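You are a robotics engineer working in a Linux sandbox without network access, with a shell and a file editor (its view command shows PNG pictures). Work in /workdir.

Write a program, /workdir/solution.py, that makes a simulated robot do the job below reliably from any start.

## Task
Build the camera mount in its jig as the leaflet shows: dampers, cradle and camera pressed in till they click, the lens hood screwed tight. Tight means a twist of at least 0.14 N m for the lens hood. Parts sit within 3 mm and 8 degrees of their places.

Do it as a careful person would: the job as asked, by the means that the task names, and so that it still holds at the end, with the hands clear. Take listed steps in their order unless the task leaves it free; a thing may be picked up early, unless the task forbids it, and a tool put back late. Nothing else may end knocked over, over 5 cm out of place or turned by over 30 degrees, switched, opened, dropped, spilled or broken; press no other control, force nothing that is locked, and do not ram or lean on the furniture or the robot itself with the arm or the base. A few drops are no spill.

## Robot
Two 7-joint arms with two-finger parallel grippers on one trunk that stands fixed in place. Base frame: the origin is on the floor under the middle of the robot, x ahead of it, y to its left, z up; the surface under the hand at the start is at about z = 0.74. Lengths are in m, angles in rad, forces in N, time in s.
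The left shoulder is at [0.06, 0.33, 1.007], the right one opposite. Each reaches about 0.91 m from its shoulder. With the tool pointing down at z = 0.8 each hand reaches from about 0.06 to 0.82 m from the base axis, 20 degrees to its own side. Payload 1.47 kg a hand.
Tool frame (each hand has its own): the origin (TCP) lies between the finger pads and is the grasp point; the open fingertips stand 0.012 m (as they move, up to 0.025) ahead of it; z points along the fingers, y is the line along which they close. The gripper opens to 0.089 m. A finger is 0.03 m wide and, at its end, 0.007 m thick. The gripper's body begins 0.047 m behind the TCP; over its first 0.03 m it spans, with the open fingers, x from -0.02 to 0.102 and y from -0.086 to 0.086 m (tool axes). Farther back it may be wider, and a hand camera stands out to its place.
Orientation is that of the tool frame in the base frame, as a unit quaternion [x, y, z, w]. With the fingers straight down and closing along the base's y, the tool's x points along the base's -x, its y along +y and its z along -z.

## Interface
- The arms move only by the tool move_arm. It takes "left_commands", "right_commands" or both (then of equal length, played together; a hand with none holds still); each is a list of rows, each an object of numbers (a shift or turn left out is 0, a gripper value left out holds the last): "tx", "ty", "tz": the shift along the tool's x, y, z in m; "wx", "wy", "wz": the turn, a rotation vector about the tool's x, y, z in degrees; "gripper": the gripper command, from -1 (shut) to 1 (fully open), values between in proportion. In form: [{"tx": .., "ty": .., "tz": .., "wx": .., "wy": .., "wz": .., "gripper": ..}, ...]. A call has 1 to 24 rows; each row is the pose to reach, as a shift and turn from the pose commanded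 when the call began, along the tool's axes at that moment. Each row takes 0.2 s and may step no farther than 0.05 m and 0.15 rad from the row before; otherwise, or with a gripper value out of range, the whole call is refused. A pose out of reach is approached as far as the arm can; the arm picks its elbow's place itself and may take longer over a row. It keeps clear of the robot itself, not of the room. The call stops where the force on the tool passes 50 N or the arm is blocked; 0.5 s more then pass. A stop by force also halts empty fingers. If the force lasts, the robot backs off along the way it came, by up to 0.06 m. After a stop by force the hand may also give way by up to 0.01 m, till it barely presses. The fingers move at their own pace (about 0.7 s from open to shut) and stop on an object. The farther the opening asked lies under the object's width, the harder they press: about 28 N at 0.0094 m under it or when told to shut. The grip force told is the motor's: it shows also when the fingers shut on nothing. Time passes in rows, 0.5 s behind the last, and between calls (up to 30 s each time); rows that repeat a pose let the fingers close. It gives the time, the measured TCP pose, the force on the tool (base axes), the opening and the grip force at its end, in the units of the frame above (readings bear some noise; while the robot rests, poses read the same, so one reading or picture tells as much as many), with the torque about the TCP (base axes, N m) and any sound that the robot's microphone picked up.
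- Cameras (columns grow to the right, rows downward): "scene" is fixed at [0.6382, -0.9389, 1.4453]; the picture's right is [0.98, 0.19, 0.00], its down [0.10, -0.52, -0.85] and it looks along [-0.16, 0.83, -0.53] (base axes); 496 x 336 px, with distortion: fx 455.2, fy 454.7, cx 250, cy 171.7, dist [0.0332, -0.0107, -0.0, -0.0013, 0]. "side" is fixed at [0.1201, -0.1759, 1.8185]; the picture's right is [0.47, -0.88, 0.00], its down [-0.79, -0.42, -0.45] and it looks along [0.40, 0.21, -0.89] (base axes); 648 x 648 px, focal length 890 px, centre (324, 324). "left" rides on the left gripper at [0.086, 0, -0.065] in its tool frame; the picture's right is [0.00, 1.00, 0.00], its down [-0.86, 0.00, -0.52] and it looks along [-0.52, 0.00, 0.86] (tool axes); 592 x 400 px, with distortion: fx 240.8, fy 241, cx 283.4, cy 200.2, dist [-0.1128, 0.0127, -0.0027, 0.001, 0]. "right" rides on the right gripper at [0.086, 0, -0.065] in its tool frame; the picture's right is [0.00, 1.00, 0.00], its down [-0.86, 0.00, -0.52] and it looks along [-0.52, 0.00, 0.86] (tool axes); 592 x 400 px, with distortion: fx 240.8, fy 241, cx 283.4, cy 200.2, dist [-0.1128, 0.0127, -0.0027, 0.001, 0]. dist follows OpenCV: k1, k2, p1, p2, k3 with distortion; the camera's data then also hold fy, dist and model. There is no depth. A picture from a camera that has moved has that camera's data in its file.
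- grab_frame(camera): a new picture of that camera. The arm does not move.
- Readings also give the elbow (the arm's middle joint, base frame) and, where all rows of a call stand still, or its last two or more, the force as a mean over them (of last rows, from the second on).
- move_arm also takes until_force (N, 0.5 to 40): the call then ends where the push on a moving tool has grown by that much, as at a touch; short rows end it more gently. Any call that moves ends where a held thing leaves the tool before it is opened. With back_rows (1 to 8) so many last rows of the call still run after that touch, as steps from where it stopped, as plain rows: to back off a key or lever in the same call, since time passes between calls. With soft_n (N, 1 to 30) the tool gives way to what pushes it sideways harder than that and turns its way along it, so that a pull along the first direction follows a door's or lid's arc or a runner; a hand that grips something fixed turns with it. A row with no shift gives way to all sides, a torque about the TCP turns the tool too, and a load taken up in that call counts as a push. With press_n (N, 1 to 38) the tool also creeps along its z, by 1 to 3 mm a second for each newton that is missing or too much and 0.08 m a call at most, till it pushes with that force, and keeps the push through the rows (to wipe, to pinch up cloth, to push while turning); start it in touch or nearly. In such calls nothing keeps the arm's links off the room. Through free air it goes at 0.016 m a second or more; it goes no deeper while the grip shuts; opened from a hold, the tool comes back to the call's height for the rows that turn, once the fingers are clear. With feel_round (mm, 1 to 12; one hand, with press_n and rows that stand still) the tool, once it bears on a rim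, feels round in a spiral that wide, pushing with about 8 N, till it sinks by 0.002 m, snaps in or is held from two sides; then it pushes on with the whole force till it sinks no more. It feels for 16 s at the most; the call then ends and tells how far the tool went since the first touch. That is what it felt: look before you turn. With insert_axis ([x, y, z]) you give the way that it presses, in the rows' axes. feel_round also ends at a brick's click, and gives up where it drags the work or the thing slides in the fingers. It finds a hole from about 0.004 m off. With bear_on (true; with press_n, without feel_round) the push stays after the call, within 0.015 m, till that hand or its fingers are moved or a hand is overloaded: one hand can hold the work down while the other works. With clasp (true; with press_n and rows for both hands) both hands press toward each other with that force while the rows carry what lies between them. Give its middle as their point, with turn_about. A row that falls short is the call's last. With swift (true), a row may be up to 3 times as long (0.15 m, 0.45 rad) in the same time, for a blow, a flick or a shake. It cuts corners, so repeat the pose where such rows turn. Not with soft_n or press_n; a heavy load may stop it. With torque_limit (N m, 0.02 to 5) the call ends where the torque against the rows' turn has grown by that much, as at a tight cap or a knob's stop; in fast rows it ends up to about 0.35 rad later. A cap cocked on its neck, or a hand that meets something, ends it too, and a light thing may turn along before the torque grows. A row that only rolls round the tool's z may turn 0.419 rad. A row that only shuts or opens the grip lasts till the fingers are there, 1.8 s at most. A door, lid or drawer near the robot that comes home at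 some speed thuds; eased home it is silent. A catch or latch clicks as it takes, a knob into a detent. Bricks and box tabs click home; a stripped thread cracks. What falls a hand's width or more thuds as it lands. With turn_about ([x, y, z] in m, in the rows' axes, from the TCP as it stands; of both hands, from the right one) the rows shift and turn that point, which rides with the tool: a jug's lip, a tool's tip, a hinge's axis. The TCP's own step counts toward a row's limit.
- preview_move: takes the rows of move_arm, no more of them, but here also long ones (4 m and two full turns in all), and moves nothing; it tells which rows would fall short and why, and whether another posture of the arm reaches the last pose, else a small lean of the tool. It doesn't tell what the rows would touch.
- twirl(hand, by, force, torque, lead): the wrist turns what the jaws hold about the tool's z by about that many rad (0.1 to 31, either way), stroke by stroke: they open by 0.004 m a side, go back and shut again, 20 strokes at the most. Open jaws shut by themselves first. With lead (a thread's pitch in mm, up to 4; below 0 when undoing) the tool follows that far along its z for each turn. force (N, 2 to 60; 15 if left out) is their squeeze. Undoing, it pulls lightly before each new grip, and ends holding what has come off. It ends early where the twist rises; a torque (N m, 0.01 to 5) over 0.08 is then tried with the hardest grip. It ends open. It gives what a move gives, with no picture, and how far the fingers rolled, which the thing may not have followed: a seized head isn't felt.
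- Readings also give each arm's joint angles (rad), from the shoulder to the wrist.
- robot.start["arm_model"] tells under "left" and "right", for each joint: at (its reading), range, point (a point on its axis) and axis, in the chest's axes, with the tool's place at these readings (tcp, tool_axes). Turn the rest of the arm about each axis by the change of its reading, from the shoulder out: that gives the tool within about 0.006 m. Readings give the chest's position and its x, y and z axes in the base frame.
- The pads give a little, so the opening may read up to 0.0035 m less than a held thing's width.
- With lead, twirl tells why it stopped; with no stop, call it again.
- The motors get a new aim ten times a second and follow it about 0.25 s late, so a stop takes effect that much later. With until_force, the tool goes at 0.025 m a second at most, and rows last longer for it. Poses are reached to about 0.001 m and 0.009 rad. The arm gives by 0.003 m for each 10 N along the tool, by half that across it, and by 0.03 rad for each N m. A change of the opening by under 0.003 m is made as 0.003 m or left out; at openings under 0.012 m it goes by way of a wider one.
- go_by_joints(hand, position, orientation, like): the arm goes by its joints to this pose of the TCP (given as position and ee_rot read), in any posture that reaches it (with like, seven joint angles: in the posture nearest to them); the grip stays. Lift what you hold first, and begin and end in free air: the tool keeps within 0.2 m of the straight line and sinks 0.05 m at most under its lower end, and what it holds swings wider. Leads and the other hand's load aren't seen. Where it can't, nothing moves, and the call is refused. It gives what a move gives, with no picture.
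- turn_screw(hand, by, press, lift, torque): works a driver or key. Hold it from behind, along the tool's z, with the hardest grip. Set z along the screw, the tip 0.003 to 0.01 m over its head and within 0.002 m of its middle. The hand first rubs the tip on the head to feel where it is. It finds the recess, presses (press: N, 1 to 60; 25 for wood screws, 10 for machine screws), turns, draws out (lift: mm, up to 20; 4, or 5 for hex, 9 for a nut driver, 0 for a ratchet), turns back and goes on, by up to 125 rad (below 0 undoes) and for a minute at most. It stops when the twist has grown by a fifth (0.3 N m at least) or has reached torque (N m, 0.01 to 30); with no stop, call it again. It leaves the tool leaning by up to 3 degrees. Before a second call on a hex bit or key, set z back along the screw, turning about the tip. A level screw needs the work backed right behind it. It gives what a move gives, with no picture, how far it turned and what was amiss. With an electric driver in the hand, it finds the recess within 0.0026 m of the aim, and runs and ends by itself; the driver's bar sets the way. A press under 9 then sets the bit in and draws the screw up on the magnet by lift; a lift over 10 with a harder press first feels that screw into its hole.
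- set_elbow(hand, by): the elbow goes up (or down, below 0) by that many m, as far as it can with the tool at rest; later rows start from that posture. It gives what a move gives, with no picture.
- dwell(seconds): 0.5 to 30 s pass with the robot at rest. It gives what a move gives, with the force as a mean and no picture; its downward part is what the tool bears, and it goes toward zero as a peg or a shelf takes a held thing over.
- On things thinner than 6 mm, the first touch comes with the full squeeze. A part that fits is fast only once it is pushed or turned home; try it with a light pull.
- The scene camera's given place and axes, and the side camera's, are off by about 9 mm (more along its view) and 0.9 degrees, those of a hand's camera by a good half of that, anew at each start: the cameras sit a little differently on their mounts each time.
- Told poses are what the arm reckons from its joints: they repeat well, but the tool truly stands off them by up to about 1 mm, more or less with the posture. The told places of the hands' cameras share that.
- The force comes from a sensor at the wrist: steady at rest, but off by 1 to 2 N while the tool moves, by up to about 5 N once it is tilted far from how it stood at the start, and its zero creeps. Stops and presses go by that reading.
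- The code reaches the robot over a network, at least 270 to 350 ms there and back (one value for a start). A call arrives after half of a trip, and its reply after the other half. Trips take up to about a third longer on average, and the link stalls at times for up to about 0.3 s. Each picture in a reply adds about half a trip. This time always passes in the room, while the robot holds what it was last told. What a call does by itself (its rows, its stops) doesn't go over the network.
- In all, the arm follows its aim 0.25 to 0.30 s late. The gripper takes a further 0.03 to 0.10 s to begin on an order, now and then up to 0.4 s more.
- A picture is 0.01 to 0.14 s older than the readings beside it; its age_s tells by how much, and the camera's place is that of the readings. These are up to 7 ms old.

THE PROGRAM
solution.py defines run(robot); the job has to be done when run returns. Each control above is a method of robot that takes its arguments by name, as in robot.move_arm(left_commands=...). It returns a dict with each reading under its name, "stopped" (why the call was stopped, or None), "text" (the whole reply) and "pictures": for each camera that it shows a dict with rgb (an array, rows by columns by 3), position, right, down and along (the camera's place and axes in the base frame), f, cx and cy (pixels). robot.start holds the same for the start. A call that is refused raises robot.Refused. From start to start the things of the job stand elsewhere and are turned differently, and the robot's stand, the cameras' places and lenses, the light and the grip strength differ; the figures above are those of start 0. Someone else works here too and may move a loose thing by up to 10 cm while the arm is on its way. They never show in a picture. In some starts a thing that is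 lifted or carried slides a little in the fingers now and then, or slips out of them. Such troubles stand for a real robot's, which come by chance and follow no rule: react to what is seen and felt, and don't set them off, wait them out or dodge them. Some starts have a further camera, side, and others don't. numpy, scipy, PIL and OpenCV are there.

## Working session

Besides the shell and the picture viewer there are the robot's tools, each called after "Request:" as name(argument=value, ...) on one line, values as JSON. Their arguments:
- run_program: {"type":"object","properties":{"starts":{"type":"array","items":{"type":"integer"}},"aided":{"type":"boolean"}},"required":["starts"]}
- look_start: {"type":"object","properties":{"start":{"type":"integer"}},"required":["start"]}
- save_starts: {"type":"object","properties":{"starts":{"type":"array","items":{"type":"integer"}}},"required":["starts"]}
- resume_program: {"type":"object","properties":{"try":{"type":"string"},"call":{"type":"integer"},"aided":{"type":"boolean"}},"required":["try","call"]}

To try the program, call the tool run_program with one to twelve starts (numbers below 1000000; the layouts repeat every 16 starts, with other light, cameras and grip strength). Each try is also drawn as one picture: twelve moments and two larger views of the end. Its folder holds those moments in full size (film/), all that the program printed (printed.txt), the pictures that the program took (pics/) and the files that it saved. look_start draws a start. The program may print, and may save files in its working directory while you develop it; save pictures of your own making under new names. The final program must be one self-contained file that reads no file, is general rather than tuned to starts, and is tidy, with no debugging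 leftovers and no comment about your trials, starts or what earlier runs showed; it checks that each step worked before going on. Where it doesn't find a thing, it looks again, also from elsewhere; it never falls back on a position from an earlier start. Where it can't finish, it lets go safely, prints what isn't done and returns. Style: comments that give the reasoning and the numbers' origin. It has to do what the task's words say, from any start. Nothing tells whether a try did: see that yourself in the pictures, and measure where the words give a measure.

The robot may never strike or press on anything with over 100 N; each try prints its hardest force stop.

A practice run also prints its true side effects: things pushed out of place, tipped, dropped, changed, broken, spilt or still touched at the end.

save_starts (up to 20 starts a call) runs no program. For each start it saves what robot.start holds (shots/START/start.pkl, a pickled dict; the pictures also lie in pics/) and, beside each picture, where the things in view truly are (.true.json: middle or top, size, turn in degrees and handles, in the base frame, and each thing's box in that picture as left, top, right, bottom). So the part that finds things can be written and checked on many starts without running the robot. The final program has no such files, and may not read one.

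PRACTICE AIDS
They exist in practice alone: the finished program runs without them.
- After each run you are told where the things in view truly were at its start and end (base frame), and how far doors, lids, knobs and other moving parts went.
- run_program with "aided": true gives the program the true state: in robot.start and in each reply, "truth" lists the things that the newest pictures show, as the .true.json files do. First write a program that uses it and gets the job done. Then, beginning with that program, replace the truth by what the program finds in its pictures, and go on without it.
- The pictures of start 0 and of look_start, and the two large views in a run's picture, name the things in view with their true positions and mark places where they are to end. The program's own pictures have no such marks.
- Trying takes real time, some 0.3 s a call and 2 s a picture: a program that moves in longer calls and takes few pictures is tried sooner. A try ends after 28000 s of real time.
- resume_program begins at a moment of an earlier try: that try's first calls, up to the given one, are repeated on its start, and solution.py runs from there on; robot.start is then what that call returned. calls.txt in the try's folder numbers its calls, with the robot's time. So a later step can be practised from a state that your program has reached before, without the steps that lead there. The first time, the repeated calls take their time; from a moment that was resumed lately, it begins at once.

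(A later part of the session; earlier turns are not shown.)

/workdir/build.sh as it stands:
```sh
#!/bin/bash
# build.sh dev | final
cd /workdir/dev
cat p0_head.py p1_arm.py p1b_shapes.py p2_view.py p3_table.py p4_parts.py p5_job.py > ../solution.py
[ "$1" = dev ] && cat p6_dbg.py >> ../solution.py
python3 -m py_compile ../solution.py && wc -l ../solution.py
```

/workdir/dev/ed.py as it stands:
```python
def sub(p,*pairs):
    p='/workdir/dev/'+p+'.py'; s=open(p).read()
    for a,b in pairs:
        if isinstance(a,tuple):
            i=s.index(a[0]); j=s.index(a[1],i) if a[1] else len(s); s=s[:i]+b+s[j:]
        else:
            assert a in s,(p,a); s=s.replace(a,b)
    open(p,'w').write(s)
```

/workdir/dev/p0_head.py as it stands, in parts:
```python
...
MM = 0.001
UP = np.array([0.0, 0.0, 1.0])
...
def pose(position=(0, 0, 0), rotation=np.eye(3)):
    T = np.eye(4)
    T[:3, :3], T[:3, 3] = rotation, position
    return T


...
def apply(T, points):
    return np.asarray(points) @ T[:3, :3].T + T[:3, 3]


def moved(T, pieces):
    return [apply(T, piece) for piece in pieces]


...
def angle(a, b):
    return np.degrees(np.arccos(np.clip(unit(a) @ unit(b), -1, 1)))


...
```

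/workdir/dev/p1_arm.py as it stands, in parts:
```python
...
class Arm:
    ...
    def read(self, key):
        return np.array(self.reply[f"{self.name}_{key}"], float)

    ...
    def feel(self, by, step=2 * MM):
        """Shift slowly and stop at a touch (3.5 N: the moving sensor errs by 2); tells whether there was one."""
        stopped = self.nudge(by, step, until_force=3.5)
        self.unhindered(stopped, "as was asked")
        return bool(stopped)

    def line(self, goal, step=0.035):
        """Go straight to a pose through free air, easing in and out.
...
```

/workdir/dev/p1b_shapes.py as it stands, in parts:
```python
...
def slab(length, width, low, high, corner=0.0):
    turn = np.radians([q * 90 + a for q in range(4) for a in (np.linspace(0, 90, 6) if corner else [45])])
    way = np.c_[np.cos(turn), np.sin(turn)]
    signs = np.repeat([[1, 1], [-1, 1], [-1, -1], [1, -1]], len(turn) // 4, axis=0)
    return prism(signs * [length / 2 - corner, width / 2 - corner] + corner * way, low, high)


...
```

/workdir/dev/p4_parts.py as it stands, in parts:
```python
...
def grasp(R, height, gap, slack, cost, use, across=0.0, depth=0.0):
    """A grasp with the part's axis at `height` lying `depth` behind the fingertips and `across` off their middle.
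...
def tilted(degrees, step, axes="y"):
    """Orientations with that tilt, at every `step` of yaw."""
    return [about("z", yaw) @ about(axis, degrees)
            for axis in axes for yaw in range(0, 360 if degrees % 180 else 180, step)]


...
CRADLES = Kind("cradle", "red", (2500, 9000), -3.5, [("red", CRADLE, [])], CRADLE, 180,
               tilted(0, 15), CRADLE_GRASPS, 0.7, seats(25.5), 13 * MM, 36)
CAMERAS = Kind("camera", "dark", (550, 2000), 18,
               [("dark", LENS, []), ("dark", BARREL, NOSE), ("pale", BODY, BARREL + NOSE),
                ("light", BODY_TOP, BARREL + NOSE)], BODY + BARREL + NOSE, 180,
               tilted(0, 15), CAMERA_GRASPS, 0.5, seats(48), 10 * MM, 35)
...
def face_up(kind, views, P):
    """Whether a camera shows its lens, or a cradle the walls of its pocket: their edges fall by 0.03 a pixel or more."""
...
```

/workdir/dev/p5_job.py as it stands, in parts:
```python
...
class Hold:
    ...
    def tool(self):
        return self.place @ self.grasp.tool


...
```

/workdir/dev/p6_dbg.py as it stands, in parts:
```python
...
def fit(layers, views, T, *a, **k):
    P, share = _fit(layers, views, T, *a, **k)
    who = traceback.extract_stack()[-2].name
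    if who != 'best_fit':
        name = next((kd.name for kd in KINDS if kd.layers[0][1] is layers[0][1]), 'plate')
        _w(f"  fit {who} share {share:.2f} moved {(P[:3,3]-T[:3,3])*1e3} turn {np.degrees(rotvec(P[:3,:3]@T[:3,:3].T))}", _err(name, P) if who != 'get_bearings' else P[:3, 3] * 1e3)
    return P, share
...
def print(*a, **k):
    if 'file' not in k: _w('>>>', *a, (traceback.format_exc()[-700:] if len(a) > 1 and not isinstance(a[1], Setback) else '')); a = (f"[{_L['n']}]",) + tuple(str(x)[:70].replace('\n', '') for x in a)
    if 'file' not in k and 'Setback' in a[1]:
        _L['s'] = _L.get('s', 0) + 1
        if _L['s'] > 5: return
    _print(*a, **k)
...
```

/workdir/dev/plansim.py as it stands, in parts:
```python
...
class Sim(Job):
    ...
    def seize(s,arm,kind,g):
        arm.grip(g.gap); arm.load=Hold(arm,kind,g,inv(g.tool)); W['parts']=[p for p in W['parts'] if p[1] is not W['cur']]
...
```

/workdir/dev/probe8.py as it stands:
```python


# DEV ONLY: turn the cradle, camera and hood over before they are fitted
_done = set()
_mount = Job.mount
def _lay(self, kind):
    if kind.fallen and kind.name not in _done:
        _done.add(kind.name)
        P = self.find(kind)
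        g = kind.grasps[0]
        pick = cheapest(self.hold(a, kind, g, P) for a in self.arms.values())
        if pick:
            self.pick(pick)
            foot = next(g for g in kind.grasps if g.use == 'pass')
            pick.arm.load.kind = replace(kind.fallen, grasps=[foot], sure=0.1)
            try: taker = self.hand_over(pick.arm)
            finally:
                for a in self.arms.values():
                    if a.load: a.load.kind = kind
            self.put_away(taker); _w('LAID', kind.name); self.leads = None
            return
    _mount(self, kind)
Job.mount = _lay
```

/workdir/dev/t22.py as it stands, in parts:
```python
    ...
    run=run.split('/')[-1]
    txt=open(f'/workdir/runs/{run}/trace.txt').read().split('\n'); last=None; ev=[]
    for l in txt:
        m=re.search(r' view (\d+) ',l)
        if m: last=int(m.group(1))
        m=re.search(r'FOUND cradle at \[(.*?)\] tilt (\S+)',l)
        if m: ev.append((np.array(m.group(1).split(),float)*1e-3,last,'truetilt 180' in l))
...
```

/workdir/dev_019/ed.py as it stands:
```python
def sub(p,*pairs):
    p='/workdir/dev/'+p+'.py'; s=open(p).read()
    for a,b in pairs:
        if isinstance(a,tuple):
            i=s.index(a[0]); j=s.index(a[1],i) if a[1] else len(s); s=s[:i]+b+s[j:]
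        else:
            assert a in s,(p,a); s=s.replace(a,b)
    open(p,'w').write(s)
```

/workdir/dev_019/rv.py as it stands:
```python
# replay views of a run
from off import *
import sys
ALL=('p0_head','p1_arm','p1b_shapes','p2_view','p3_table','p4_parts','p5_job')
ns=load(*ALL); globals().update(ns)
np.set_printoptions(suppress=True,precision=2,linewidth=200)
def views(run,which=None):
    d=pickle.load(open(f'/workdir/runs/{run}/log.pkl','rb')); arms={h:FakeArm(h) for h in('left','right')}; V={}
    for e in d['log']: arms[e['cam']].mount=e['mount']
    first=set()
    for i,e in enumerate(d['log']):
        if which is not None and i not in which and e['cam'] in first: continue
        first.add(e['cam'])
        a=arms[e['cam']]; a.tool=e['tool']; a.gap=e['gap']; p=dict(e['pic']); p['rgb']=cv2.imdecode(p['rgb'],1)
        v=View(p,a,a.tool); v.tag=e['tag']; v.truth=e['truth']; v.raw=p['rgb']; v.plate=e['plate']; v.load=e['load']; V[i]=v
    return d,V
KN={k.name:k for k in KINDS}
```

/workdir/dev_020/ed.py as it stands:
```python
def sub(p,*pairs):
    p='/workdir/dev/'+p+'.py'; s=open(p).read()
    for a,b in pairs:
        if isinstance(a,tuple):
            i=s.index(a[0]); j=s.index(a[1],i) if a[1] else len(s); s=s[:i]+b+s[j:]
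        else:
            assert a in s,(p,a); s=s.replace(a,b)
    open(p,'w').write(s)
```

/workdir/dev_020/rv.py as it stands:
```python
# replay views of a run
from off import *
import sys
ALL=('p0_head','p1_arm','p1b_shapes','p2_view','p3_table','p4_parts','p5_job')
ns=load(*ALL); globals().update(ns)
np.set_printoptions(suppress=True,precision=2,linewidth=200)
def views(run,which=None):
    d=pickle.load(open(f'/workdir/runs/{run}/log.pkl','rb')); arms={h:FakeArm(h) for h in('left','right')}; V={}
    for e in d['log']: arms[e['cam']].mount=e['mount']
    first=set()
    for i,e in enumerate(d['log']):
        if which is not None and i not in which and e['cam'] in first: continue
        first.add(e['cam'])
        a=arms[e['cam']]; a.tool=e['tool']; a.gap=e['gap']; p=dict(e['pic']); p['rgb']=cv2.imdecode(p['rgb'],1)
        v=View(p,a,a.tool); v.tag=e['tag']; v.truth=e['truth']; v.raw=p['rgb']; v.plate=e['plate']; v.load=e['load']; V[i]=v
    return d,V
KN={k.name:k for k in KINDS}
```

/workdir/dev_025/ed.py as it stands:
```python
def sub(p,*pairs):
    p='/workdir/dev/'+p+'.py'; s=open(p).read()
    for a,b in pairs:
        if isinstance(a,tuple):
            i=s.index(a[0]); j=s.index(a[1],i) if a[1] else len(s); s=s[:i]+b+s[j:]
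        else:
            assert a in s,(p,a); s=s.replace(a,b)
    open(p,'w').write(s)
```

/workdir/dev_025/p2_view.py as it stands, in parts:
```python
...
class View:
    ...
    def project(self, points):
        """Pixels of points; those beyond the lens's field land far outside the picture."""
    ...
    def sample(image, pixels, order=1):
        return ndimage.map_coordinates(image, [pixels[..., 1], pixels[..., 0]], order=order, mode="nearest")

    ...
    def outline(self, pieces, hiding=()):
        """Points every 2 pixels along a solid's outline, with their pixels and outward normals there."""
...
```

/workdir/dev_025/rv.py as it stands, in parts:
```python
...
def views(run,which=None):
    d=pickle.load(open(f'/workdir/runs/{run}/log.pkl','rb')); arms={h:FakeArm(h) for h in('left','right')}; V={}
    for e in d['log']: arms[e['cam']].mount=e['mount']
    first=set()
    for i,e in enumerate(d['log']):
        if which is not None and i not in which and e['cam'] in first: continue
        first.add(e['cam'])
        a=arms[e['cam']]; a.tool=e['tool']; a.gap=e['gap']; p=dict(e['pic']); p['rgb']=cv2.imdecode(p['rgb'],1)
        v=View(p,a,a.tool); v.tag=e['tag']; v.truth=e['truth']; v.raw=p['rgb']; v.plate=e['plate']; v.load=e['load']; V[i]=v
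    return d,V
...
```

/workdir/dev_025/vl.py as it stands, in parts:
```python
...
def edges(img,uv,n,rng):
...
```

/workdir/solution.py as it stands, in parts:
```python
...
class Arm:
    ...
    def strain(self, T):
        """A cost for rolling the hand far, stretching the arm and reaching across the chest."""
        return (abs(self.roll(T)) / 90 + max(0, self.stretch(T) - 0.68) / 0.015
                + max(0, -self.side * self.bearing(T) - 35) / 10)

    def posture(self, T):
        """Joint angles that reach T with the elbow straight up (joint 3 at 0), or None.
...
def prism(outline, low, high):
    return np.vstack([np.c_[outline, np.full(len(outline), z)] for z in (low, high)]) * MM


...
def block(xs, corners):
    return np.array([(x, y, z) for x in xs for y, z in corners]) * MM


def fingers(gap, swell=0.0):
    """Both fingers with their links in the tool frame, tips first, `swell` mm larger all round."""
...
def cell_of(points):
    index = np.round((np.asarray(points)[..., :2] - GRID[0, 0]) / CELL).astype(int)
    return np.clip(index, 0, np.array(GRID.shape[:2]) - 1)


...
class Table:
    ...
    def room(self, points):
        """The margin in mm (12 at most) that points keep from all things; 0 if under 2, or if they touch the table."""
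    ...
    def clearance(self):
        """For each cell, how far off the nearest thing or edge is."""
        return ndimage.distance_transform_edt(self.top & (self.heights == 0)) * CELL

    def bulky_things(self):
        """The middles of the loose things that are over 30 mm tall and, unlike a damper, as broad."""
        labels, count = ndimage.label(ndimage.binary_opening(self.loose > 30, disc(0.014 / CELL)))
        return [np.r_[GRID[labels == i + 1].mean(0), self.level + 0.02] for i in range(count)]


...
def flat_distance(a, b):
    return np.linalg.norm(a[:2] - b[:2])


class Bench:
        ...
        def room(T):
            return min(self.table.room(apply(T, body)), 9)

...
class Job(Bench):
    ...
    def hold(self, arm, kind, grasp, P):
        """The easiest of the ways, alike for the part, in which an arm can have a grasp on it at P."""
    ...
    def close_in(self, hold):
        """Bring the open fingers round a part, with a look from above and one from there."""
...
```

View /tmp/a.png

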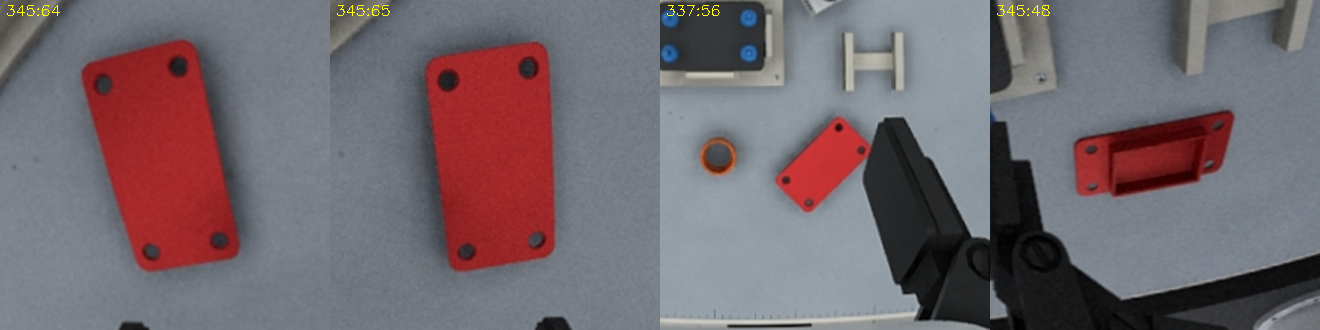

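```bash
cd /workdir/dev; export OMP_NUM_THREADS=1; cat > t19.py <<'E'
from rv import *
import re,glob,os
rows=[]
for run in sorted(os.path.basename(p) for pat in sys.argv[1:] for p in glob.glob('/workdir/runs/'+pat)):
    if not os.path.exists(f'/workdir/runs/{run}/log.pkl'): continue
    txt=open(f'/workdir/runs/{run}/trace.txt').read().split('\n'); last=None; ev=[]
    for l in txt:
        m=re.search(r' view (\d+) ',l)
        if m: last=int(m.group(1))
        m=re.search(r'FOUND cradle at \[(.*?)\] tilt (\S+)',l)
        if m: ev.append((np.array(m.group(1).split(),float)*1e-3,last,float(m.group(2))))
    ev=ev[:4]
    d,V=views(run,[i for e in ev for i in (e[1]-1,e[1])])
    for p,i,tilt in ev:
        vs=[V[i-1],V[i]]
        P,share=max((fit(CRADLES.layers,vs,pose(p+UP*(0.01 if tilt>90 else 0),R),(6,6,5,6,6,15),reach=14) for R in tilted(0,30)),key=lambda r:r[1])
        pocket = moved(P, [slab(60, 42, 0, 1)])
        old=np.median(np.hstack([view.edges("red", *view.outline(pocket, view.fingers)[1:], 5)[1] for view in vs]))
        g=np.stack(np.meshgrid(np.arange(-34,35),np.arange(-25,26),[0]),-1).reshape(-1,3)*MM
        new=[]
        for v in vs:
            m=cv2.GaussianBlur(v.maps['red'],(0,0),1.2); b=cv2.GaussianBlur(v.maps['red'],(0,0),5)
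            s=v.sample(m/np.maximum(b,.05),v.project(apply(P,g)))
            new.append(np.diff(np.percentile(s,(10,90)))[0])
        print(run,i,'z %.0f tilt %.0f share %.2f'%(P[2,3]*1e3,angle(P[:3,2],UP),share),'old %.3f'%old,'new',np.round(new,3)*100)
E
python3 t19.py '031*' '030*' '025*' 2>&1 | tail -70
```

```text
025_start231 53 z 757 tilt 10 share 1.00 old 0.043 new [18.3 14.3]
025_start279 53 z 758 tilt 10 share 1.00 old 0.041 new [18. 16.]
025_start279 63 z 755 tilt 7 share 1.00 old 0.043 new [15.6 15.4]
025_start279 67 z 748 tilt 1 share 1.00 old 0.042 new [15.5 16. ]
025_start289 49 z 748 tilt 1 share 1.00 old 0.051 new [17.3 17.8]
025_start291 53 z 762 tilt 0 share 1.00 old 0.052 new [16.  17.3]
025_start292 49 z 748 tilt 0 share 1.00 old 0.053 new [19.5 18.3]
025_start292 61 z 748 tilt 1 share 1.00 old 0.039 new [18.3 14.9]
025_start292 73 z 802 tilt 16 share 1.00 old 0.029 new [16.2 16.5]
025_start293 53 z 748 tilt 0 share 1.00 old 0.042 new [14. 17.]
025_start296 51 z 748 tilt 1 share 1.00 old 0.038 new [17.2 17.8]
025_start298 53 z 758 tilt 9 share 0.90 old 0.044 new [14.9 18.7]
025_start298 65 z 761 tilt 1 share 1.00 old 0.040 new [15.7 13.7]
025_start299 53 z 748 tilt 0 share 1.00 old 0.032 new [16.7 16. ]
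025_start300 63 z 748 tilt 1 share 1.00 old 0.063 new [19.7 14.8]
025_start301 49 z 748 tilt 1 share 1.00 old 0.048 new [14.1 16.8]
025_start303 49 z 747 tilt 1 share 1.00 old 0.046 new [18.2 16.2]
030_start326 92 z 761 tilt 1 share 1.00 old 0.034 new [15.6 13.9]
030_start326 104 z 770 tilt 25 share 0.85 old 0.054 new [18.8 16.7]
030_start326 116 z 785 tilt 46 share 0.98 old 0.054 new [21.2 25.1]
030_start327 79 z 757 tilt 10 share 1.00 old 0.043 new [20.2 15.1]
030_start327 89 z 761 tilt 29 share 1.00 old 0.036 new [17.3 14.1]
030_start327 101 z 761 tilt 30 share 0.95 old 0.031 new [14.2 14.7]
030_start331 97 z 748 tilt 2 share 0.92 old 0.044 new [14.8 15.6]
030_start331 109 z 752 tilt 12 share 0.91 old 0.049 new [16.6 13.8]
030_start331 113 z 748 tilt 1 share 1.00 old 0.035 new [19.4 14.5]
030_start331 125 z 749 tilt 2 share 0.89 old 0.046 new [14.6 17.3]
030_start332 105 z 747 tilt 0 share 1.00 old 0.041 new [18.6 14.9]
030_start332 115 z 747 tilt 0 share 1.00 old 0.044 new [13.2 19.1]
030_start332 127 z 747 tilt 0 share 1.00 old 0.040 new [15.2 18.9]
030_start332 137 z 748 tilt 0 share 1.00 old 0.040 new [15.1 18.8]
030_start334 97 z 747 tilt 2 share 0.94 old 0.035 new [12.7 19.6]
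030_start334 109 z 768 tilt 8 share 0.99 old 0.032 new [19.  14.9]
030_start334 113 z 747 tilt 2 share 0.95 old 0.026 new [14.7 13.7]
030_start334 125 z 747 tilt 1 share 1.00 old 0.045 new [21.5 18.8]
030_start335 79 z 748 tilt 1 share 1.00 old 0.045 new [16.  17.4]
030_start335 91 z 769 tilt 22 share 0.99 old 0.031 new [14.  12.9]
030_start335 103 z 770 tilt 26 share 0.99 old 0.057 new [19.5 16.5]
030_start336 89 z 748 tilt 1 share 1.00 old 0.035 new [15.4 16.7]
030_start336 101 z 757 tilt 9 share 1.00 old 0.031 new [14.9 17. ]
030_start336 113 z 762 tilt 0 share 1.00 old 0.041 new [15.7 12.5]
030_start337 79 z 748 tilt 1 share 1.00 old 0.046 new [18.9 18.6]
030_start337 91 z 751 tilt 5 share 1.00 old 0.039 new [14.6 16.3]
030_start337 103 z 752 tilt 5 share 1.00 old 0.035 new [16.1 16.9]
030_start340 73 z 748 tilt 1 share 1.00 old 0.055 new [20.  17.7]
030_start340 85 z 748 tilt 0 share 1.00 old 0.064 new [19.2 16.8]
030_start340 97 z 748 tilt 0 share 1.00 old 0.061 new [17.8 18.8]
030_start341 79 z 748 tilt 0 share 1.00 old 0.040 new [17.6 17. ]
030_start341 91 z 757 tilt 2 share 0.96 old 0.009 new [11.3  9.5]
030_start341 97 z 757 tilt 1 share 1.00 old 0.009 new [11.2 10.5]
030_start341 103 z 757 tilt 2 share 1.00 old 0.010 new [10.9 10. ]
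030_start343 77 z 757 tilt 10 share 1.00 old 0.040 new [20.3 14.9]
030_start343 87 z 758 tilt 9 share 1.00 old 0.050 new [17.3 12.3]
030_start343 99 z 758 tilt 12 share 1.00 old 0.039 new [18.8 14.6]
031_start336 49 z 748 tilt 0 share 1.00 old 0.030 new [16.4 16.2]
031_start336 53 z 749 tilt 0 share 1.00 old 0.040 new [15.  15.6]
031_start336 65 z 763 tilt 35 share 0.99 old 0.036 new [16.2 13.6]
031_start337 49 z 748 tilt 1 share 1.00 old 0.062 new [17.1 17.8]
031_start337 61 z 758 tilt 1 share 1.00 old 0.017 new [10.3 12.1]
031_start341 53 z 749 tilt 1 share 0.92 old 0.047 new [13.9 18. ]
031_start341 65 z 759 tilt 0 share 1.00 old 0.014 new [10.5 10.8]
031_start345 53 z 748 tilt 1 share 1.00 old 0.039 new [16.7 17.3]
031_start345 65 z 757 tilt 1 share 1.00 old 0.021 new [11.1 11.5]
031_start345 69 z 758 tilt 1 share 1.00 old 0.019 new [11.6 11.1]
031_start345 75 z 757 tilt 0 share 1.00 old 0.023 new [11.9 11.5]
```

```bash
cd /workdir/dev; export OMP_NUM_THREADS=1; python3 - <<'E'
s=open('t19.py').read()
a=s.index("        g=np.stack"); b=s.index("        print(run")
s=s[:a]+'''        g=np.stack(np.meshgrid(np.arange(-33,34),np.arange(-24,25),[0]),-1)[:,:,0]*MM
        new=[]
        for v in vs:
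            s=v.sample(v.maps['red'],v.project(apply(P,g)))
            new.append(max(np.abs(np.diff(np.median(s,axis=k)[::2])).max() for k in (0,1))/np.median(s))
'''+s[b:]
s=s.replace("print(run,i,","rows.append((old,min(new),max(new),run,i));0 and print(run,i,")
s+="\nfor r in sorted(rows,key=lambda r:r[2])[:22]: print(np.round(r[:3],3)*100,r[3:])\n"
open('t19.py','w').write(s)
E
python3 t19.py '031*' '030*' '025*' 2>&1 | tail -70
```

```text
[1.  1.1 1.1] ('030_start341', 103)
[1.4 0.9 1.3] ('031_start341', 65)
[0.9 1.3 1.5] ('030_start341', 97)
[2.1 1.6 1.9] ('031_start345', 65)
[1.9 1.9 2.2] ('031_start345', 69)
[0.9 1.9 2.2] ('030_start341', 91)
[2.3 2.1 2.2] ('031_start345', 75)
[1.7 1.9 2.3] ('031_start337', 61)
[ 3.1 14.9 14.9] ('030_start327', 101)
[ 5.3 16.7 16.9] ('025_start292', 49)
[ 3.5 10.9 17.1] ('030_start337', 103)
[ 5.1 14.5 17.2] ('025_start289', 49)
[ 4.4 15.8 17.7] ('030_start331', 97)
[ 3.9 17.8 18.2] ('030_start343', 99)
[ 4.5 11.9 18.2] ('030_start334', 125)
[ 4.2 15.6 18.5] ('025_start279', 67)
[ 3.9 11.4 18.5] ('025_start292', 61)
[ 6.2 16.5 18.7] ('031_start337', 49)
[ 4.7 14.5 18.7] ('031_start341', 53)
[ 4.  16.7 18.8] ('030_start341', 79)
[ 4.5 14.1 19.1] ('030_start335', 79)
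[ 3.5 16.1 19.3] ('030_start331', 113)
```

```bash
cd /workdir/dev; python3 - <<'E'
from ed import sub
sub('p4_parts',(('def face_up(kind, views, P):','    return kind is not CAMERAS or black'),'''def face_up(kind, views, P):
    """Whether a camera shows its lens, or a cradle the walls of its pocket.

    Along a wall the red steps by 15 % or more within 2 mm; on the plain underside by 3 % at most.
    """
    if kind is CRADLES:
        pocket = apply(P, np.moveaxis(np.mgrid[-33:34:2, -24:25:2, :1], 0, -1)[:, :, 0] * MM)
        reds = [view.sample(view.maps["red"], view.project(pocket)) for view in views]
        return any(np.abs(np.diff(np.median(red, axis))).max() > 0.07 * np.median(red)
                   for red in reds for axis in (0, 1))
'''))
sub('p5_job',('''            taker.line(D @ grasp.tool @ pose((0, 0, -0.02)), 0.02)
            if taker.feel(taker.tool[:3, 2] * 0.02):
''','''            taker.line(D @ grasp.tool @ pose((0, 0, -0.045)), 0.02)
            if taker.feel(taker.tool[:3, 2] * 0.045):
'''))
E
grep -n -A14 "^def face_up" p4_parts.py; cd ..; grep -E "FOUND|PICK|SETDOWN|LAID|HANDOVER|>>>" runs/031_start336/trace.txt | cut -c1-160 | sed -n 9,40p;  W=190 ./tr.sh 031_start336 183 216 all
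```

```text
217:def face_up(kind, views, P):
218-    """Whether a camera shows its lens, or a cradle the walls of its pocket.
219-
220-    Along a wall the red steps by 15 % or more within 2 mm; on the plain underside by 3 % at most.
221-    """
222-    if kind is CRADLES:
223-        pocket = apply(P, np.moveaxis(np.mgrid[-33:34:2, -24:25:2, :1], 0, -1)[:, :, 0] * MM)
224-        reds = [view.sample(view.maps["red"], view.project(pocket)) for view in views]
225-        return any(np.abs(np.diff(np.median(red, axis))).max() > 0.07 * np.median(red)
226-                   for red in reds for axis in (0, 1))
227-    return kind is not CAMERAS or black(views, apply(P, LENS[0] * [0.6, 0.6, 1]))
228-
229-
230-def barrel_end(views, P):
231-    """A lying camera's pose with its black barrel at the right end of the body; None if neither end has one."""
[ 178  323.3] FOUND cradle at [ 562.3 -197.7  747.8] tilt 0.0 ERR [ 1.3 -1.7  0.8] truetilt 0 yaw -0.6
[ 178  323.3] PICK right cradle grasp 0 fit cost 2.5 roll -79 lean 0
[ 186  340.0] HANDOVER
[ 186  340.0] >>> Setback: the right hand has no free way 
[ 187  343.8] SETDOWN right cradle grasp ? fit cost 1.7 roll -4 lean 0 [430.  -80.  747.4]
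[ 199  365.9] FOUND cradle at [430.8 -80.1 748.5] tilt 0.0 ERR [ 1.8 -0.1  1.5] truetilt 0 yaw -0.1
[ 203  371.6] PICK right cradle grasp 0 fit cost 4.3 roll -4 lean 0
[ 214  394.2] >>> Setback: the right arm was stopped (stopped in row 8 (right hand): the held thing left the tool; the commanded pose is now the measured one) 
[ 239  443.3] FOUND cradle at [516.1  48.2 763.1] tilt 35.0 ERR [0.1 0.2 1.1] truetilt 34 yaw -0.4
[ 243  451.5] PICK left cradle grasp 0 fit cost 14.7 roll -38 lean 35
[ 278  520.6] FOUND camera at [673.5 -70.4 767.5] tilt 0.0 ERR [ 1.5 -0.4  1.5] truetilt 0 yaw -0.1
[ 278  520.6] PICK right camera grasp 0 fit cost 1.8 roll 9 lean 0
[ 285  535.9] HANDOVER
[ 302  573.3] SETDOWN left camera grasp ? pass cost 2.6 roll -7 lean 0 [390.   20.  766.9]
[ 307  589.1] LAID camera
[ 330  629.3] FOUND camera at [391.4  17.9 766.2] tilt 180.0 ERR [ 0.4 -0.1  0.2] truetilt 180 yaw -0.2
[ 337  652.0] PICK left camera grasp 42 pass cost 6.9 roll -7 lean 0
[ 349  677.0] HANDOVER
[ 363  708.3] >>> Setback: the hands touched 
[ 364  709.6] SETDOWN left camera grasp ? pass cost 3.0 roll -2 lean 0 [370.  -20.  766.9]
[ 379  745.2] FOUND camera at [372.2 -20.6 766.9] tilt 180.0 ERR [2.2 0.4 0.9] truetilt 180 yaw 0.4
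[ 383  757.9] PICK left camera grasp 42 pass cost 7.3 roll -1 lean 0
[ 397  788.6] HANDOVER
[ 411  820.8] >>> Setback: the hands touched 
[ 412  822.2] SETDOWN left camera grasp ? pass cost 2.3 roll -10 lean 0 [450.    0.  766.9]
[ 426  855.9] FOUND camera at [451.2   1.7 766.7] tilt 180.0 ERR [ 1.2 -0.3  0.7] truetilt 180 yaw -0.1
[ 430  870.3] PICK left camera grasp 42 pass cost 6.6 roll -10 lean 0
[ 443  897.8] HANDOVER
[ 457  929.2] >>> Setback: the hands touched 
[ 458  930.6] SETDOWN left camera grasp ? pass cost 2.6 roll -7 lean 0 [410.    0.  766.9]
[ 471  963.1] FOUND camera at [410.2   1.5 766.6] tilt 180.0 ERR [2.2 0.5 0.6] truetilt 180 yaw -0.2
[ 475  978.6] PICK left camera grasp 42 pass cost 6.9 roll -7 lean 0
183 . r line<settle<close_in<pick<_lay p[561.7 -198. 823.8] F[0. -0.1 -0.4] Tz-0.01 g58.0 q3 0.43 q7 1.55 
184 . r nudge<feel<close_in<pick<_lay p[562.4 -197.9 769. ] F[0.1 -0.1 -0.2] Tz0.0 g58.0 q3 0.38 q7 1.59 
185 view 51 sight<close_in<pick<_lay
185 fit sight share 1.00 moved [0. -0.1 -0. ] turn [0. 0. -0.] cradle at [562.6 -197.8 747.8] tilt 0.0 ERR [1.6 -1.8 0.8] truetilt 0 yaw -0.6
186 . r grip<seize<pick<_lay p[562.4 -197.9 769.3] F[-0.1 -0.1 0. ] Tz-0.01 g45.2 q3 0.38 q7 1.59 
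186 HANDOVER
186 >>> Setback: the right hand has no free way 
187 . r recover p[562.4 -197.9 769.3] F[0.1 0. -0.3] Tz0.0 g45.2 q3 0.38 q7 1.59 
187 SETDOWN right cradle grasp ? fit cost 1.7 roll -4 lean 0 [430. -80. 747.4]
188 . r line<travel<set_down<put_away<recover p[562.2 -197.8 831.2] F[-0.2 0. -1.3] Tz0.0 g45.2 q3 0.42 q7 1.53 
189 . r line<travel<set_down<put_away<recover p[430. -80.5 831.5] F[0.1 -0.2 -0.8] Tz0.0 g45.2 q3 0.83 q7 0.23 
190 . r line<set_down<put_away<recover p[429.8 -80. 794.2] F[0.1 -0.3 -0.8] Tz0.0 g45.2 q3 0.75 q7 0.34 
191 . r nudge<feel<set_down<put_away<recover p[431. -79.6 769.1] F[-0.4 0. 0. ] Tz0.01 g45.2 q3 0.71 q7 0.41 STOP 21 (right hand): the force on the tool changed by as much as was asked; the 
192 . r grip<let_go<set_down<put_away<recover p[431. -79.5 769.1] F[-0. -0.1 -0.1] Tz0.0 g58.4 q3 0.71 q7 0.41 
193 . r line<travel<peek<find<_lay p[429.7 -80.3 824.3] F[0.1 -0.1 -0.4] Tz-0.01 g58.4 q3 0.84 q7 0.27 
194 . r line<travel<peek<find<_lay p[383.6 -141.7 836.8] F[-0.1 -0.2 -0.4] Tz0.0 g58.4 q3 0.85 q7 0.34 
195 . r grip<peek<find<_lay p[383.6 -141.4 836.7] F[-0.1 0. -0.4] Tz-0.01 g88.8 q3 0.85 q7 0.34 
196 view 52 peek<find<_lay
197 . r line<travel<peek<find<_lay p[373.9 -20.9 836.9] F[-0.3 0.2 -0.8] Tz-0.01 g88.8 q3 1.22 q7 1.12 
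198 . r lift_elbow<travel<peek<find<_l p[374. -21. 836.9] F[-0.3 -0.2 -0.3] Tz0.0 g88.8 q3 1.22 q7 1.12 
199 view 53 peek<find<_lay
199 FOUND cradle at [430.8 -80.1 748.5] tilt 0.0 ERR [1.8 -0.1 1.5] truetilt 0 yaw -0.1
200 . r line<travel<peek<inspect<_lay p[538.5 25. 862.7] F[-0.1 -0.1 -0.2] Tz-0.01 g88.8 q3 0.90 q7 1.01 
201 view 54 peek<inspect<_lay
202 . r line<travel<peek<inspect<_lay p[519.1 144.4 863.4] F[0. -0.2 -0.4] Tz0.0 g88.8 q3 0.80 q7 1.12 
203 view 55 peek<inspect<_lay
203 fit remeasure share 1.00 moved [1.9 -0.8 -0.1] turn [-0. 0. 0.] plate at [581.9 89.4 767.2] tilt 0.0 ERR [1.9 -0.6 1.2] truetilt 0 yaw 0.1
203 PICK right cradle grasp 0 fit cost 4.3 roll -4 lean 0
204 . r line<travel<close_in<pick<_lay p[431.3 -81. 829. ] F[0.3 -0.2 -0.4] Tz-0.01 g88.8 q3 1.26 q7 0.50 
205 . r lift_elbow<travel<close_in<pick<_lay p[431.3 -80. 828.7] F[0.1 -0.2 -0.6] Tz0.0 g88.8 q3 0.50 q7 0.15 
206 . r grip<close_in<pick<_lay p[431.4 -80.3 828.6] F[-0. -0.2 -0.5] Tz0.0 g58.0 q3 0.50 q7 0.15 
207 view 56 sight<close_in<pick<_lay
207 fit sight share 1.00 moved [0.2 -0. -0. ] turn [0. -0. -0.1] cradle at [430.9 -80.2 748.5] tilt 0.0 ERR [1.9 -0.2 1.5] truetilt 0 yaw -0.1
208 . r line<settle<close_in<pick<_lay p[430.4 -79.6 823.9] F[0.3 -0.1 -0.3] Tz0.0 g58.0 q3 0.50 q7 0.17 
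209 . r line<settle<close_in<pick<_lay p[431.4 -80.4 823.8] F[0.2 -0.1 -0.2] Tz0.0 g58.0 q3 0.50 q7 0.16 
210 . r nudge<feel<close_in<pick<_lay p[431.6 -80.4 770.7] F[-0. 0.1 -0.1] Tz0.0 g58.0 q3 0.44 q7 0.25 
211 view 57 sight<close_in<pick<_lay
211 fit sight share 1.00 moved [0.4 -0.1 -0. ] turn [0. -0. 0.] cradle at [431.4 -80.3 748.5] tilt 0.0 ERR [2.4 -0.3 1.5] truetilt 0 yaw -0.1
212 . r grip<seize<pick<_lay p[431.5 -80.4 771.1] F[-0.2 0. 0.1] Tz-0.01 g45.2 q3 0.44 q7 0.24 
212 INSERT
213 . r line<travel<_lay p[430.7 -80.2 831.2] F[-0.1 -0.1 -0.9] Tz-0.01 g45.2 q3 0.50 q7 0.15 
214 . r line<travel<_lay p[568.2 72.7 854.7] F[0. -0.3 -0.3] Tz0.0 g0.0 q3 0.54 q7 -0.58 STOP 8 (right hand): the held thing left the tool; the commanded pose is now the measured one
214 >>> Setback: the right arm was stopped (stopped in row 8 (right hand): the held thing left the tool; the commanded pose is now the measured one) 
215 . r recover p[568.1 72.8 854.6] F[-0.1 -0.3 -0.4] Tz0.0 g0.0 q3 0.54 q7 -0.58 
216 . r grip<recover p[568.2 72.8 854.7] F[-0.1 -0.3 -0.4] Tz0.01 g14.0 q3 0.54 q7 -0.58 
```

```bash
cd /workdir; ./build.sh final; awk 'length>120{print FILENAME":"FNR": "length": "$0}' dev/p0_head.py dev/p1_arm.py dev/p1b_shapes.py dev/p2_view.py dev/p3_table.py dev/p4_parts.py dev/p5_job.py; grep -n -B3 "^# -----------" solution.py | cut -c1-60 | head -60; python3 -m pyflakes solution.py 2>&1 | head; python3 -m pycodestyle --max-line-length=120 solution.py 2>&1 | head -20
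```

```text
1705 ../solution.py
dev/p5_job.py:186: 121:         self.leads[CAMERAS] += sorted(self.table.bulky_things(), key=lambda at: flat_distance(at, self.plate[:3, 3]))[:1]
dev/p5_job.py:411: 122:         self.leads[hold.kind] = [lead for lead in self.leads[hold.kind] if flat_distance(lead, hold.place[:3, 3]) > 0.012]
dev/p5_job.py:416: 122:         """A cradle that fell with a hole over a stem is turned level about it; aslant it would jam and lift the plate."""
dev/p5_job.py:491: 123:                 cost = arm.strain(T) + (lean + abs(across)) / 3 - clearance[tuple(cell_of(ball + path).T)].sum() / (4 * MM)
dev/p5_job.py:526: 123:                    for arm, T in [(giver, giving), (giver, giving @ pose((0, 0, -0.1)))] + [(taker, T) for T in stations]):
25-    """A step went wrong in a way that looking again and 
26-
27-
28:# -------------------------------------------------------
--
109-    return pose(A[:3, 3] + s * (B[:3, 3] - A[:3, 3]), R)
110-
111-
112:# ------------------------------------------------------
--
316-        return View(picture, self, camera_pose(picture) 
317-
318-
319:# ------------------------------------------------------
--
397-    return np.vstack([skin(fingers(gap_mm * MM), 4 * MM)
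398-
399-
400:# ------------------------------------------------------
--
606-    return placed(x), float((np.abs(misses(x)) < 1).sum(
607-
608-
609:# ------------------------------------------------------
--
737-        return [np.r_[GRID[labels == i + 1].mean(0), sel
738-
739-
740:# ------------------------------------------------------
--
980-    return P if sum(beyond) >= 0 else P @ pose(rotation=
981-
982-
983:# ------------------------------------------------------
--
1299-        self.update_table()
1300-
1301-
1302:# -----------------------------------------------------
python3.13: No module named pyflakes
python3.13: No module named pycodestyle
```

```bash
cd /workdir/dev; cat plansim.py | head -90
```

```text
# kinematic-only test of the planner on synthetic layouts
from off import *
import sys,time,types
ALL=('p0_head','p1_arm','p1b_shapes','p2_view','p3_table','p4_parts','p5_job')
ns=load(*ALL); globals().update(ns)
np.set_printoptions(suppress=True,precision=0,linewidth=200)
def _set(self,T):
    q=self.posture(T)
    if q is None:
        W['notes'].append('unreach'); q=self.joints
    self.reply=dict(self.reply); n=self.name; self.parked=False
    self.reply[n+'_position']=T[:3,3]; self.reply[n+'_ee_rot']=Rotation.from_matrix(T[:3,:3]).as_quat(); self.reply[n+'_joint angles']=q
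def _grip(self,gap):
    self.reply=dict(self.reply); self.reply[self.name+'_finger_gap']=gap
Arm.line=lambda s,g,step=0:_set(s,g); Arm.by_joints=_set; Arm.settle=_set; Arm.grip=_grip; Arm.call=lambda s,*a,**k:None
Arm.feel=lambda s,by,step=0:_set(s,shifted(s.tool,by)); Arm.look=lambda s:types.SimpleNamespace(fingers=[])
ns['fit']=lambda layers,views,T,*a,**k:(T,1.0)
W={}
def foot(pieces): return np.vstack(pieces)
def remap(job,without=None):
    h=np.zeros_like(job.table.loose)
    items=[(pcs,14) for pcs in W['fix']]+[(moved(P,k.solid),{DAMPERS:41 if P[2,2]>.5 else 27,CRADLES:27,CAMERAS:53,HOODS:19}[k]) for k,P in W['parts'] if P is not without]
    for pcs,z in sorted(items,key=lambda i:i[1]): paint(h,foot(pcs),z)
    job.table.loose=cv2.dilate(h,disc(1)); job.table.swell()
class Sim(Job):
    def get_bearings(s):
        for a in s.arms.values(): s.park(a)
        s.survey(); s.leaflet,s.plate=W['leaflet'],W['plate']; s.update_table(18)
        for a in reversed(s.arms.values()): W['ncal'].append(len(s.calibrate(a,s.plate)[1]))
        s.update_table(); s.take_stock([]); s.jig,s.measured_by=s.plate,a
    def take_stock(s,v): s.leads={k:[P[:3,3] for kk,P in W['parts'] if kk is k] for k in KINDS}; remap(s)
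    def find(s,kind):
        leads=s.leads[kind]
        while leads:
            lead=leads.pop(0)
            if s.peek(lead):
                P=min((P for k,P in W['parts'] if k is kind),key=lambda P:flat_distance(P[:3,3],lead)); remap(s,P); W['cur']=P; leads.append(P[:3,3]); return P
            W['notes'].append('nopeek '+kind.name)
        s.leads=None; raise Setback('none '+kind.name)
    def sight(s,arm,kind,P,spread): return P
    def seize(s,arm,kind,g):
        arm.grip(g.gap); arm.load=Hold(arm,kind,g,inv(g.tool)); W['parts']=[p for p in W['parts'] if p[1] is not W['cur']]
    def set_down(s,hold):
        Job.set_down(s,hold); W['parts'].append((hold.kind,hold.place)); W['notes'].append('shift '+hold.kind.name); remap(s)
    def see_load(s,arm): return None
    def drift(s,v): return np.zeros(3)
    def press(s,arm,*a): arm.clicked=True; return 0
    def remeasure(s,v): return True
    def in_seat(s,*a): return True
    def screw(s):
        hold=cheapest(s.hold(a,HOODS,HOODS.grasps[0],s.plate@HOODS.seats[0]) for a in s.arms.values())
        if hold is None: raise Setback('no screw')
        s.close_in(hold); a=hold.arm
        for t in (75,-75):
            T=pose(a.tool[:3,3],attitude(180+a.bearing(s.plate)+t)); a.line(T)
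            if s.table.room(apply(shifted(T,UP*.05),skin(HAND,9*MM)))<9: W['notes'].append('twirl room')
        s.tight=True
def layout(seed):
    r=np.random.default_rng(seed); c=np.array([r.choice([.53,.58,.63,.68],p=[.1,.4,.35,.15]),r.choice([-.11,-.06,-.01,.04,.09])])
    plate=pose(np.r_[c,.7655],about('z',90)); yaw=r.uniform(-10,10); R=about('z',yaw)
    leaflet=pose(np.r_[c+[r.uniform(.29,.312),r.uniform(0,.1)],.74]-R@[.0945,0,0],R)
    fix=[moved(pose(np.r_[c+d,.74],about('z',90)),[slab(a,b,0,14)]) for d,a,b in(((-.015,.205),82,82),((-.03,-.19),70,68))]
    occ=np.zeros(GRID.shape[:2],np.float32)
    for pcs in fix+[moved(plate,JIG),moved(leaflet,LEAFLET)]: paint(occ,foot(pcs),1)
    parts=[]
    for k,lo,hi in [(CRADLES,(-.19,-.36),(.11,.07)),(CAMERAS,(.05,-.33),(.215,.09)),(HOODS,(-.175,-.16),(.145,.34))]+[(DAMPERS,(-.22,-.15),(.17,.37))]*4:
        dist=ndimage.distance_transform_edt(occ==0)*CELL
        while 1:
            R=about('z',r.uniform(0,360))@(about('y',90) if k is DAMPERS and r.random()<.07 else np.eye(3))
            P=on_table(k,c+r.uniform(lo,hi),R,.74); m=paint(np.zeros_like(occ),foot(moved(P,k.solid)),1)>0
            if dist[m].min()>GAP and abs(P[1,3])<.42: break
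        occ[m]=1; parts.append((k,P))
    W.update(plate=plate,leaflet=leaflet,fix=fix,parts=parts,notes=[],ncal=[],cur=None)
GAP=float(sys.argv[3])*MM if len(sys.argv)>3 else .014
def one(seed,verbose=False):
    layout(seed); r=FakeRobot(seed%16); r.Refused=KeyError; msgs=[]; jobs=[]
    ns['print']=lambda *a:msgs.append(' '.join(map(str,a)).replace('Setback: ','')); ns['Job']=lambda r:jobs.append(Sim(r)) or jobs[-1]
    t=time.time(); run(r); ok=msgs[-1].startswith('The camera')
    if not ok or len(msgs)>1 or set(W['notes'])-{'shift damper'} or min(W['ncal'])<4:
        from collections import Counter
        print(seed,'OK ' if ok else 'BAD',W['plate'][:2,3]*1e3,W['ncal'],dict(Counter(msgs[:-1]+W['notes'])),[] if ok else [(k.name,P[:3,3]*1e3) for k,P in W['parts']][:2],f'{time.time()-t:.0f}s',flush=True)
    return jobs[0]
if __name__=='__main__':
    for seed in range(int(sys.argv[1]),int(sys.argv[2])): one(seed)
```

```bash
cd /workdir/dev; python3 - <<'E'
from ed import sub
sub('p5_job',
('''        self.leads[CAMERAS] += sorted(self.table.bulky_things(), key=lambda at: flat_distance(at, self.plate[:3, 3]))[:1]
''','''        bulky = sorted(self.table.bulky_things(), key=lambda at: flat_distance(at, self.plate[:3, 3]))
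        self.leads[CAMERAS] += bulky[:1]
'''),
('''        self.close_in(hold)
        self.seize(hold.arm, hold.kind, hold.grasp)
        self.leads[hold.kind] = [lead for lead in self.leads[hold.kind] if flat_distance(lead, hold.place[:3, 3]) > 0.012]
        if hold.kind is CRADLES:
''','''        kind = hold.kind
        self.close_in(hold)
        self.seize(hold.arm, kind, hold.grasp)
        self.leads[kind] = [lead for lead in self.leads[kind] if flat_distance(lead, hold.place[:3, 3]) > 0.012]
        if kind is CRADLES:
'''),
('''"""A cradle that fell with a hole over a stem is turned level about it; aslant it would jam and lift the plate."""''',
 '''"""Level a cradle that fell with a hole over a stem; aslant it would jam there and lift the plate."""'''),
('''                cost = arm.strain(T) + (lean + abs(across)) / 3 - clearance[tuple(cell_of(ball + path).T)].sum() / (4 * MM)
''','''                gain = clearance[tuple(cell_of(ball + path).T)].mean() / MM
                cost = arm.strain(T) + (lean + abs(across)) / 3 - gain
'''),
('''            if all(arm.posture(T) is not None and self.table.room(apply(T, hand)) >= 9
                   for arm, T in [(giver, giving), (giver, giving @ pose((0, 0, -0.1)))] + [(taker, T) for T in stations]):
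''','''            stops = [(giver, giving), (giver, giving @ pose((0, 0, -0.1)))] + [(taker, T) for T in stations]
            if all(arm.posture(T) is not None and self.table.room(apply(T, hand)) >= 9 for arm, T in stops):
'''))
sub('p2_view',('''                hand = moved(view.tool @ pose([0, 0, -1.4 * MM]), fingers(view.gap + 1.3 * MM))
''','''                # Rounded off, the fingertips show 1.4 mm shorter and 1.3 mm farther apart than their blocks.
                hand = moved(view.tool @ pose([0, 0, -1.4 * MM]), fingers(view.gap + 1.3 * MM))
'''))
sub('p3_table',("# as the robot's sheet has it, till the plate is measured","# the nominal height, till the plate is measured"))
blk='''def block(xs, corners):
    return np.array([(x, y, z) for x in xs for y, z in corners]) * MM


'''
sub('p1b_shapes',(blk,''),('def prism(outline',blk+'def prism(outline'),
(('def leaflet_steps(swell):','def fingers('),'''def leaflet_steps(swell):
    """The leaflet as a stair of boxes, `swell` mm larger all round."""
    return [block((z * 128 / 265 - swell, 189 + swell), list(itertools.product((-210 - swell, 210 + swell),
                                                                               (0, z + 10 + swell))))
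            for z in range(0, 265, 10)]


'''))
E
cd ..; ./build.sh final; awk 'length>120' solution.py; cd dev; export OMP_NUM_THREADS=1; (python3 plansim.py 0 30 > /tmp/ps1.txt 2>&1 & python3 plansim.py 30 60 > /tmp/ps2.txt 2>&1; wait); cat /tmp/ps1.txt /tmp/ps2.txt | cut -c1-260
```

```text
1709 ../solution.py
4 OK  [680.  90.] [3, 5] {} [] 9s
9 OK  [680.  90.] [3, 5] {} [] 8s
13 OK  [680.  90.] [3, 5] {} [] 11s
27 OK  [630. -60.] [5, 5] {'shift camera': 1} [] 12s
41 OK  [680.  90.] [3, 5] {'shift damper': 1, 'shift camera': 1} [] 11s
51 BAD [680.  90.] [3, 5] {'no hand can get at the camera': 25} [('camera', array([ 894., -151.,  766.])), ('lens hood', array([807., 220., 749.]))] 14s
```

```bash
cd /workdir; ./build.sh dev; cat dev/probe8.py >> solution.py; python3 -m py_compile solution.py
```

```text
1786 ../solution.py
```

Request:
run_program(starts=[336,345,341], aided=true)

```text
start 336: the program ran to its end; ended at 936 s after 441 calls; force stops 0; side effects: none; picture: runs/032_start336/film.png
truly, at the start (base frame, m): rubber damper middle [0.655, 0.236, 0.76], turned 63.0 degrees; rubber damper middle [0.431, 0.067, 0.76], turned 152.0 degrees; rubber damper middle [0.742, 0.134, 0.76], turned 13.0 degrees; rubber damper middle [0.529, 0.206, 0.76], turned 10.0 degrees; camera cradle middle [0.561, -0.196, 0.747], turned -64.0 degrees; mapping camera middle [0.672, -0.07, 0.766], turned 32.0 degrees; lens hood middle [0.463, 0.139, 0.749], turned -135.0 degrees; damper holder middle [0.565, 0.295, 0.747], turned -90.0 degrees; hanger plate middle [0.58, 0.09, 0.764], turned -90.0 degrees
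truly, at the end (base frame, m): rubber damper middle [0.56, 0.047, 0.778], turned 45.0 degrees; rubber damper middle [0.562, 0.133, 0.778], turned 179.0 degrees; rubber damper middle [0.598, 0.047, 0.778], turned 130.0 degrees; rubber damper middle [0.6, 0.133, 0.778], turned 2.0 degrees; camera cradle middle [0.58, 0.09, 0.792], turned 89.0 degrees; mapping camera middle [0.58, 0.09, 0.814], turned 89.0 degrees; lens hood middle [0.58, 0.09, 0.844], turned 81.0 degrees
[186] Setback: the right hand has no free way
[188] Setback: the right arm was stopped (stopped in row 3 (right hand): the held thi
[250] Setback: the camera is not where it was
[441] The camera mount is built.
[441] sim 935 s, cpu 69 s, 109 views

start 345: the program ran to its end; ended at 1154 s after 548 calls; force stops 0; side effects: none; picture: runs/032_start345/film.png
truly, at the start (base frame, m): rubber damper middle [0.604, -0.071, 0.76], turned -150.0 degrees; rubber damper middle [0.471, 0.097, 0.76], turned -6.0 degrees; rubber damper middle [0.686, 0.087, 0.76], turned -129.0 degrees; rubber damper middle [0.672, 0.13, 0.76], turned 136.0 degrees; camera cradle middle [0.443, -0.103, 0.747], turned 88.0 degrees; mapping camera middle [0.645, -0.247, 0.766], turned 151.0 degrees; lens hood middle [0.664, -0.098, 0.749], turned -68.0 degrees; cradle rest middle [0.55, -0.15, 0.747], turned -90.0 degrees; damper holder middle [0.565, 0.245, 0.747], turned -90.0 degrees; hanger plate middle [0.58, 0.04, 0.764], turned -90.0 degrees
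truly, at the end (base frame, m): rubber damper middle [0.598, -0.003, 0.778], turned -146.0 degrees; rubber damper middle [0.562, 0.083, 0.778], turned -9.0 degrees; rubber damper middle [0.6, 0.083, 0.778], turned -107.0 degrees; rubber damper middle [0.56, -0.003, 0.778], turned 146.0 degrees; camera cradle middle [0.58, 0.04, 0.792], turned 89.0 degrees; mapping camera middle [0.58, 0.04, 0.814], turned 90.0 degrees; lens hood middle [0.58, 0.04, 0.844], turned 134.0 degrees
[548] The camera mount is built.
[548] sim 1153 s, cpu 67 s, 124 views

start 341: the program ran to its end; ended at 1039 s after 491 calls; force stops 0; side effects: none; picture: runs/032_start341/film.png
truly, at the start (base frame, m): rubber damper middle [0.734, -0.183, 0.76], turned 153.0 degrees; rubber damper middle [0.657, -0.18, 0.76], turned -96.0 degrees; rubber damper middle [0.707, 0.2, 0.76], turned 80.0 degrees; rubber damper middle [0.55, -0.184, 0.76], turned 9.0 degrees; camera cradle middle [0.497, 0.006, 0.747], turned 25.0 degrees; mapping camera middle [0.685, -0.252, 0.766], turned -40.0 degrees; lens hood middle [0.771, -0.003, 0.749], turned -31.0 degrees; damper holder middle [0.615, 0.145, 0.747], turned -90.0 degrees; hanger plate middle [0.63, -0.06, 0.764], turned -90.0 degrees
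truly, at the end (base frame, m): rubber damper middle [0.648, -0.103, 0.778], turned 155.0 degrees; rubber damper middle [0.612, -0.017, 0.778], turned -80.0 degrees; rubber damper middle [0.65, -0.017, 0.778], turned 95.0 degrees; rubber damper middle [0.61, -0.103, 0.778], turned 13.0 degrees; camera cradle middle [0.63, -0.06, 0.792], turned 89.0 degrees; mapping camera middle [0.63, -0.06, 0.814], turned -91.0 degrees; lens hood middle [0.63, -0.06, 0.844], turned -26.0 degrees
[491] The camera mount is built.
[491] sim 1039 s, cpu 64 s, 110 views
```

```bash
cd /workdir; ./build.sh dev; rm -rf dev_032; cp -r dev dev_032
```

```text
1786 ../solution.py
```

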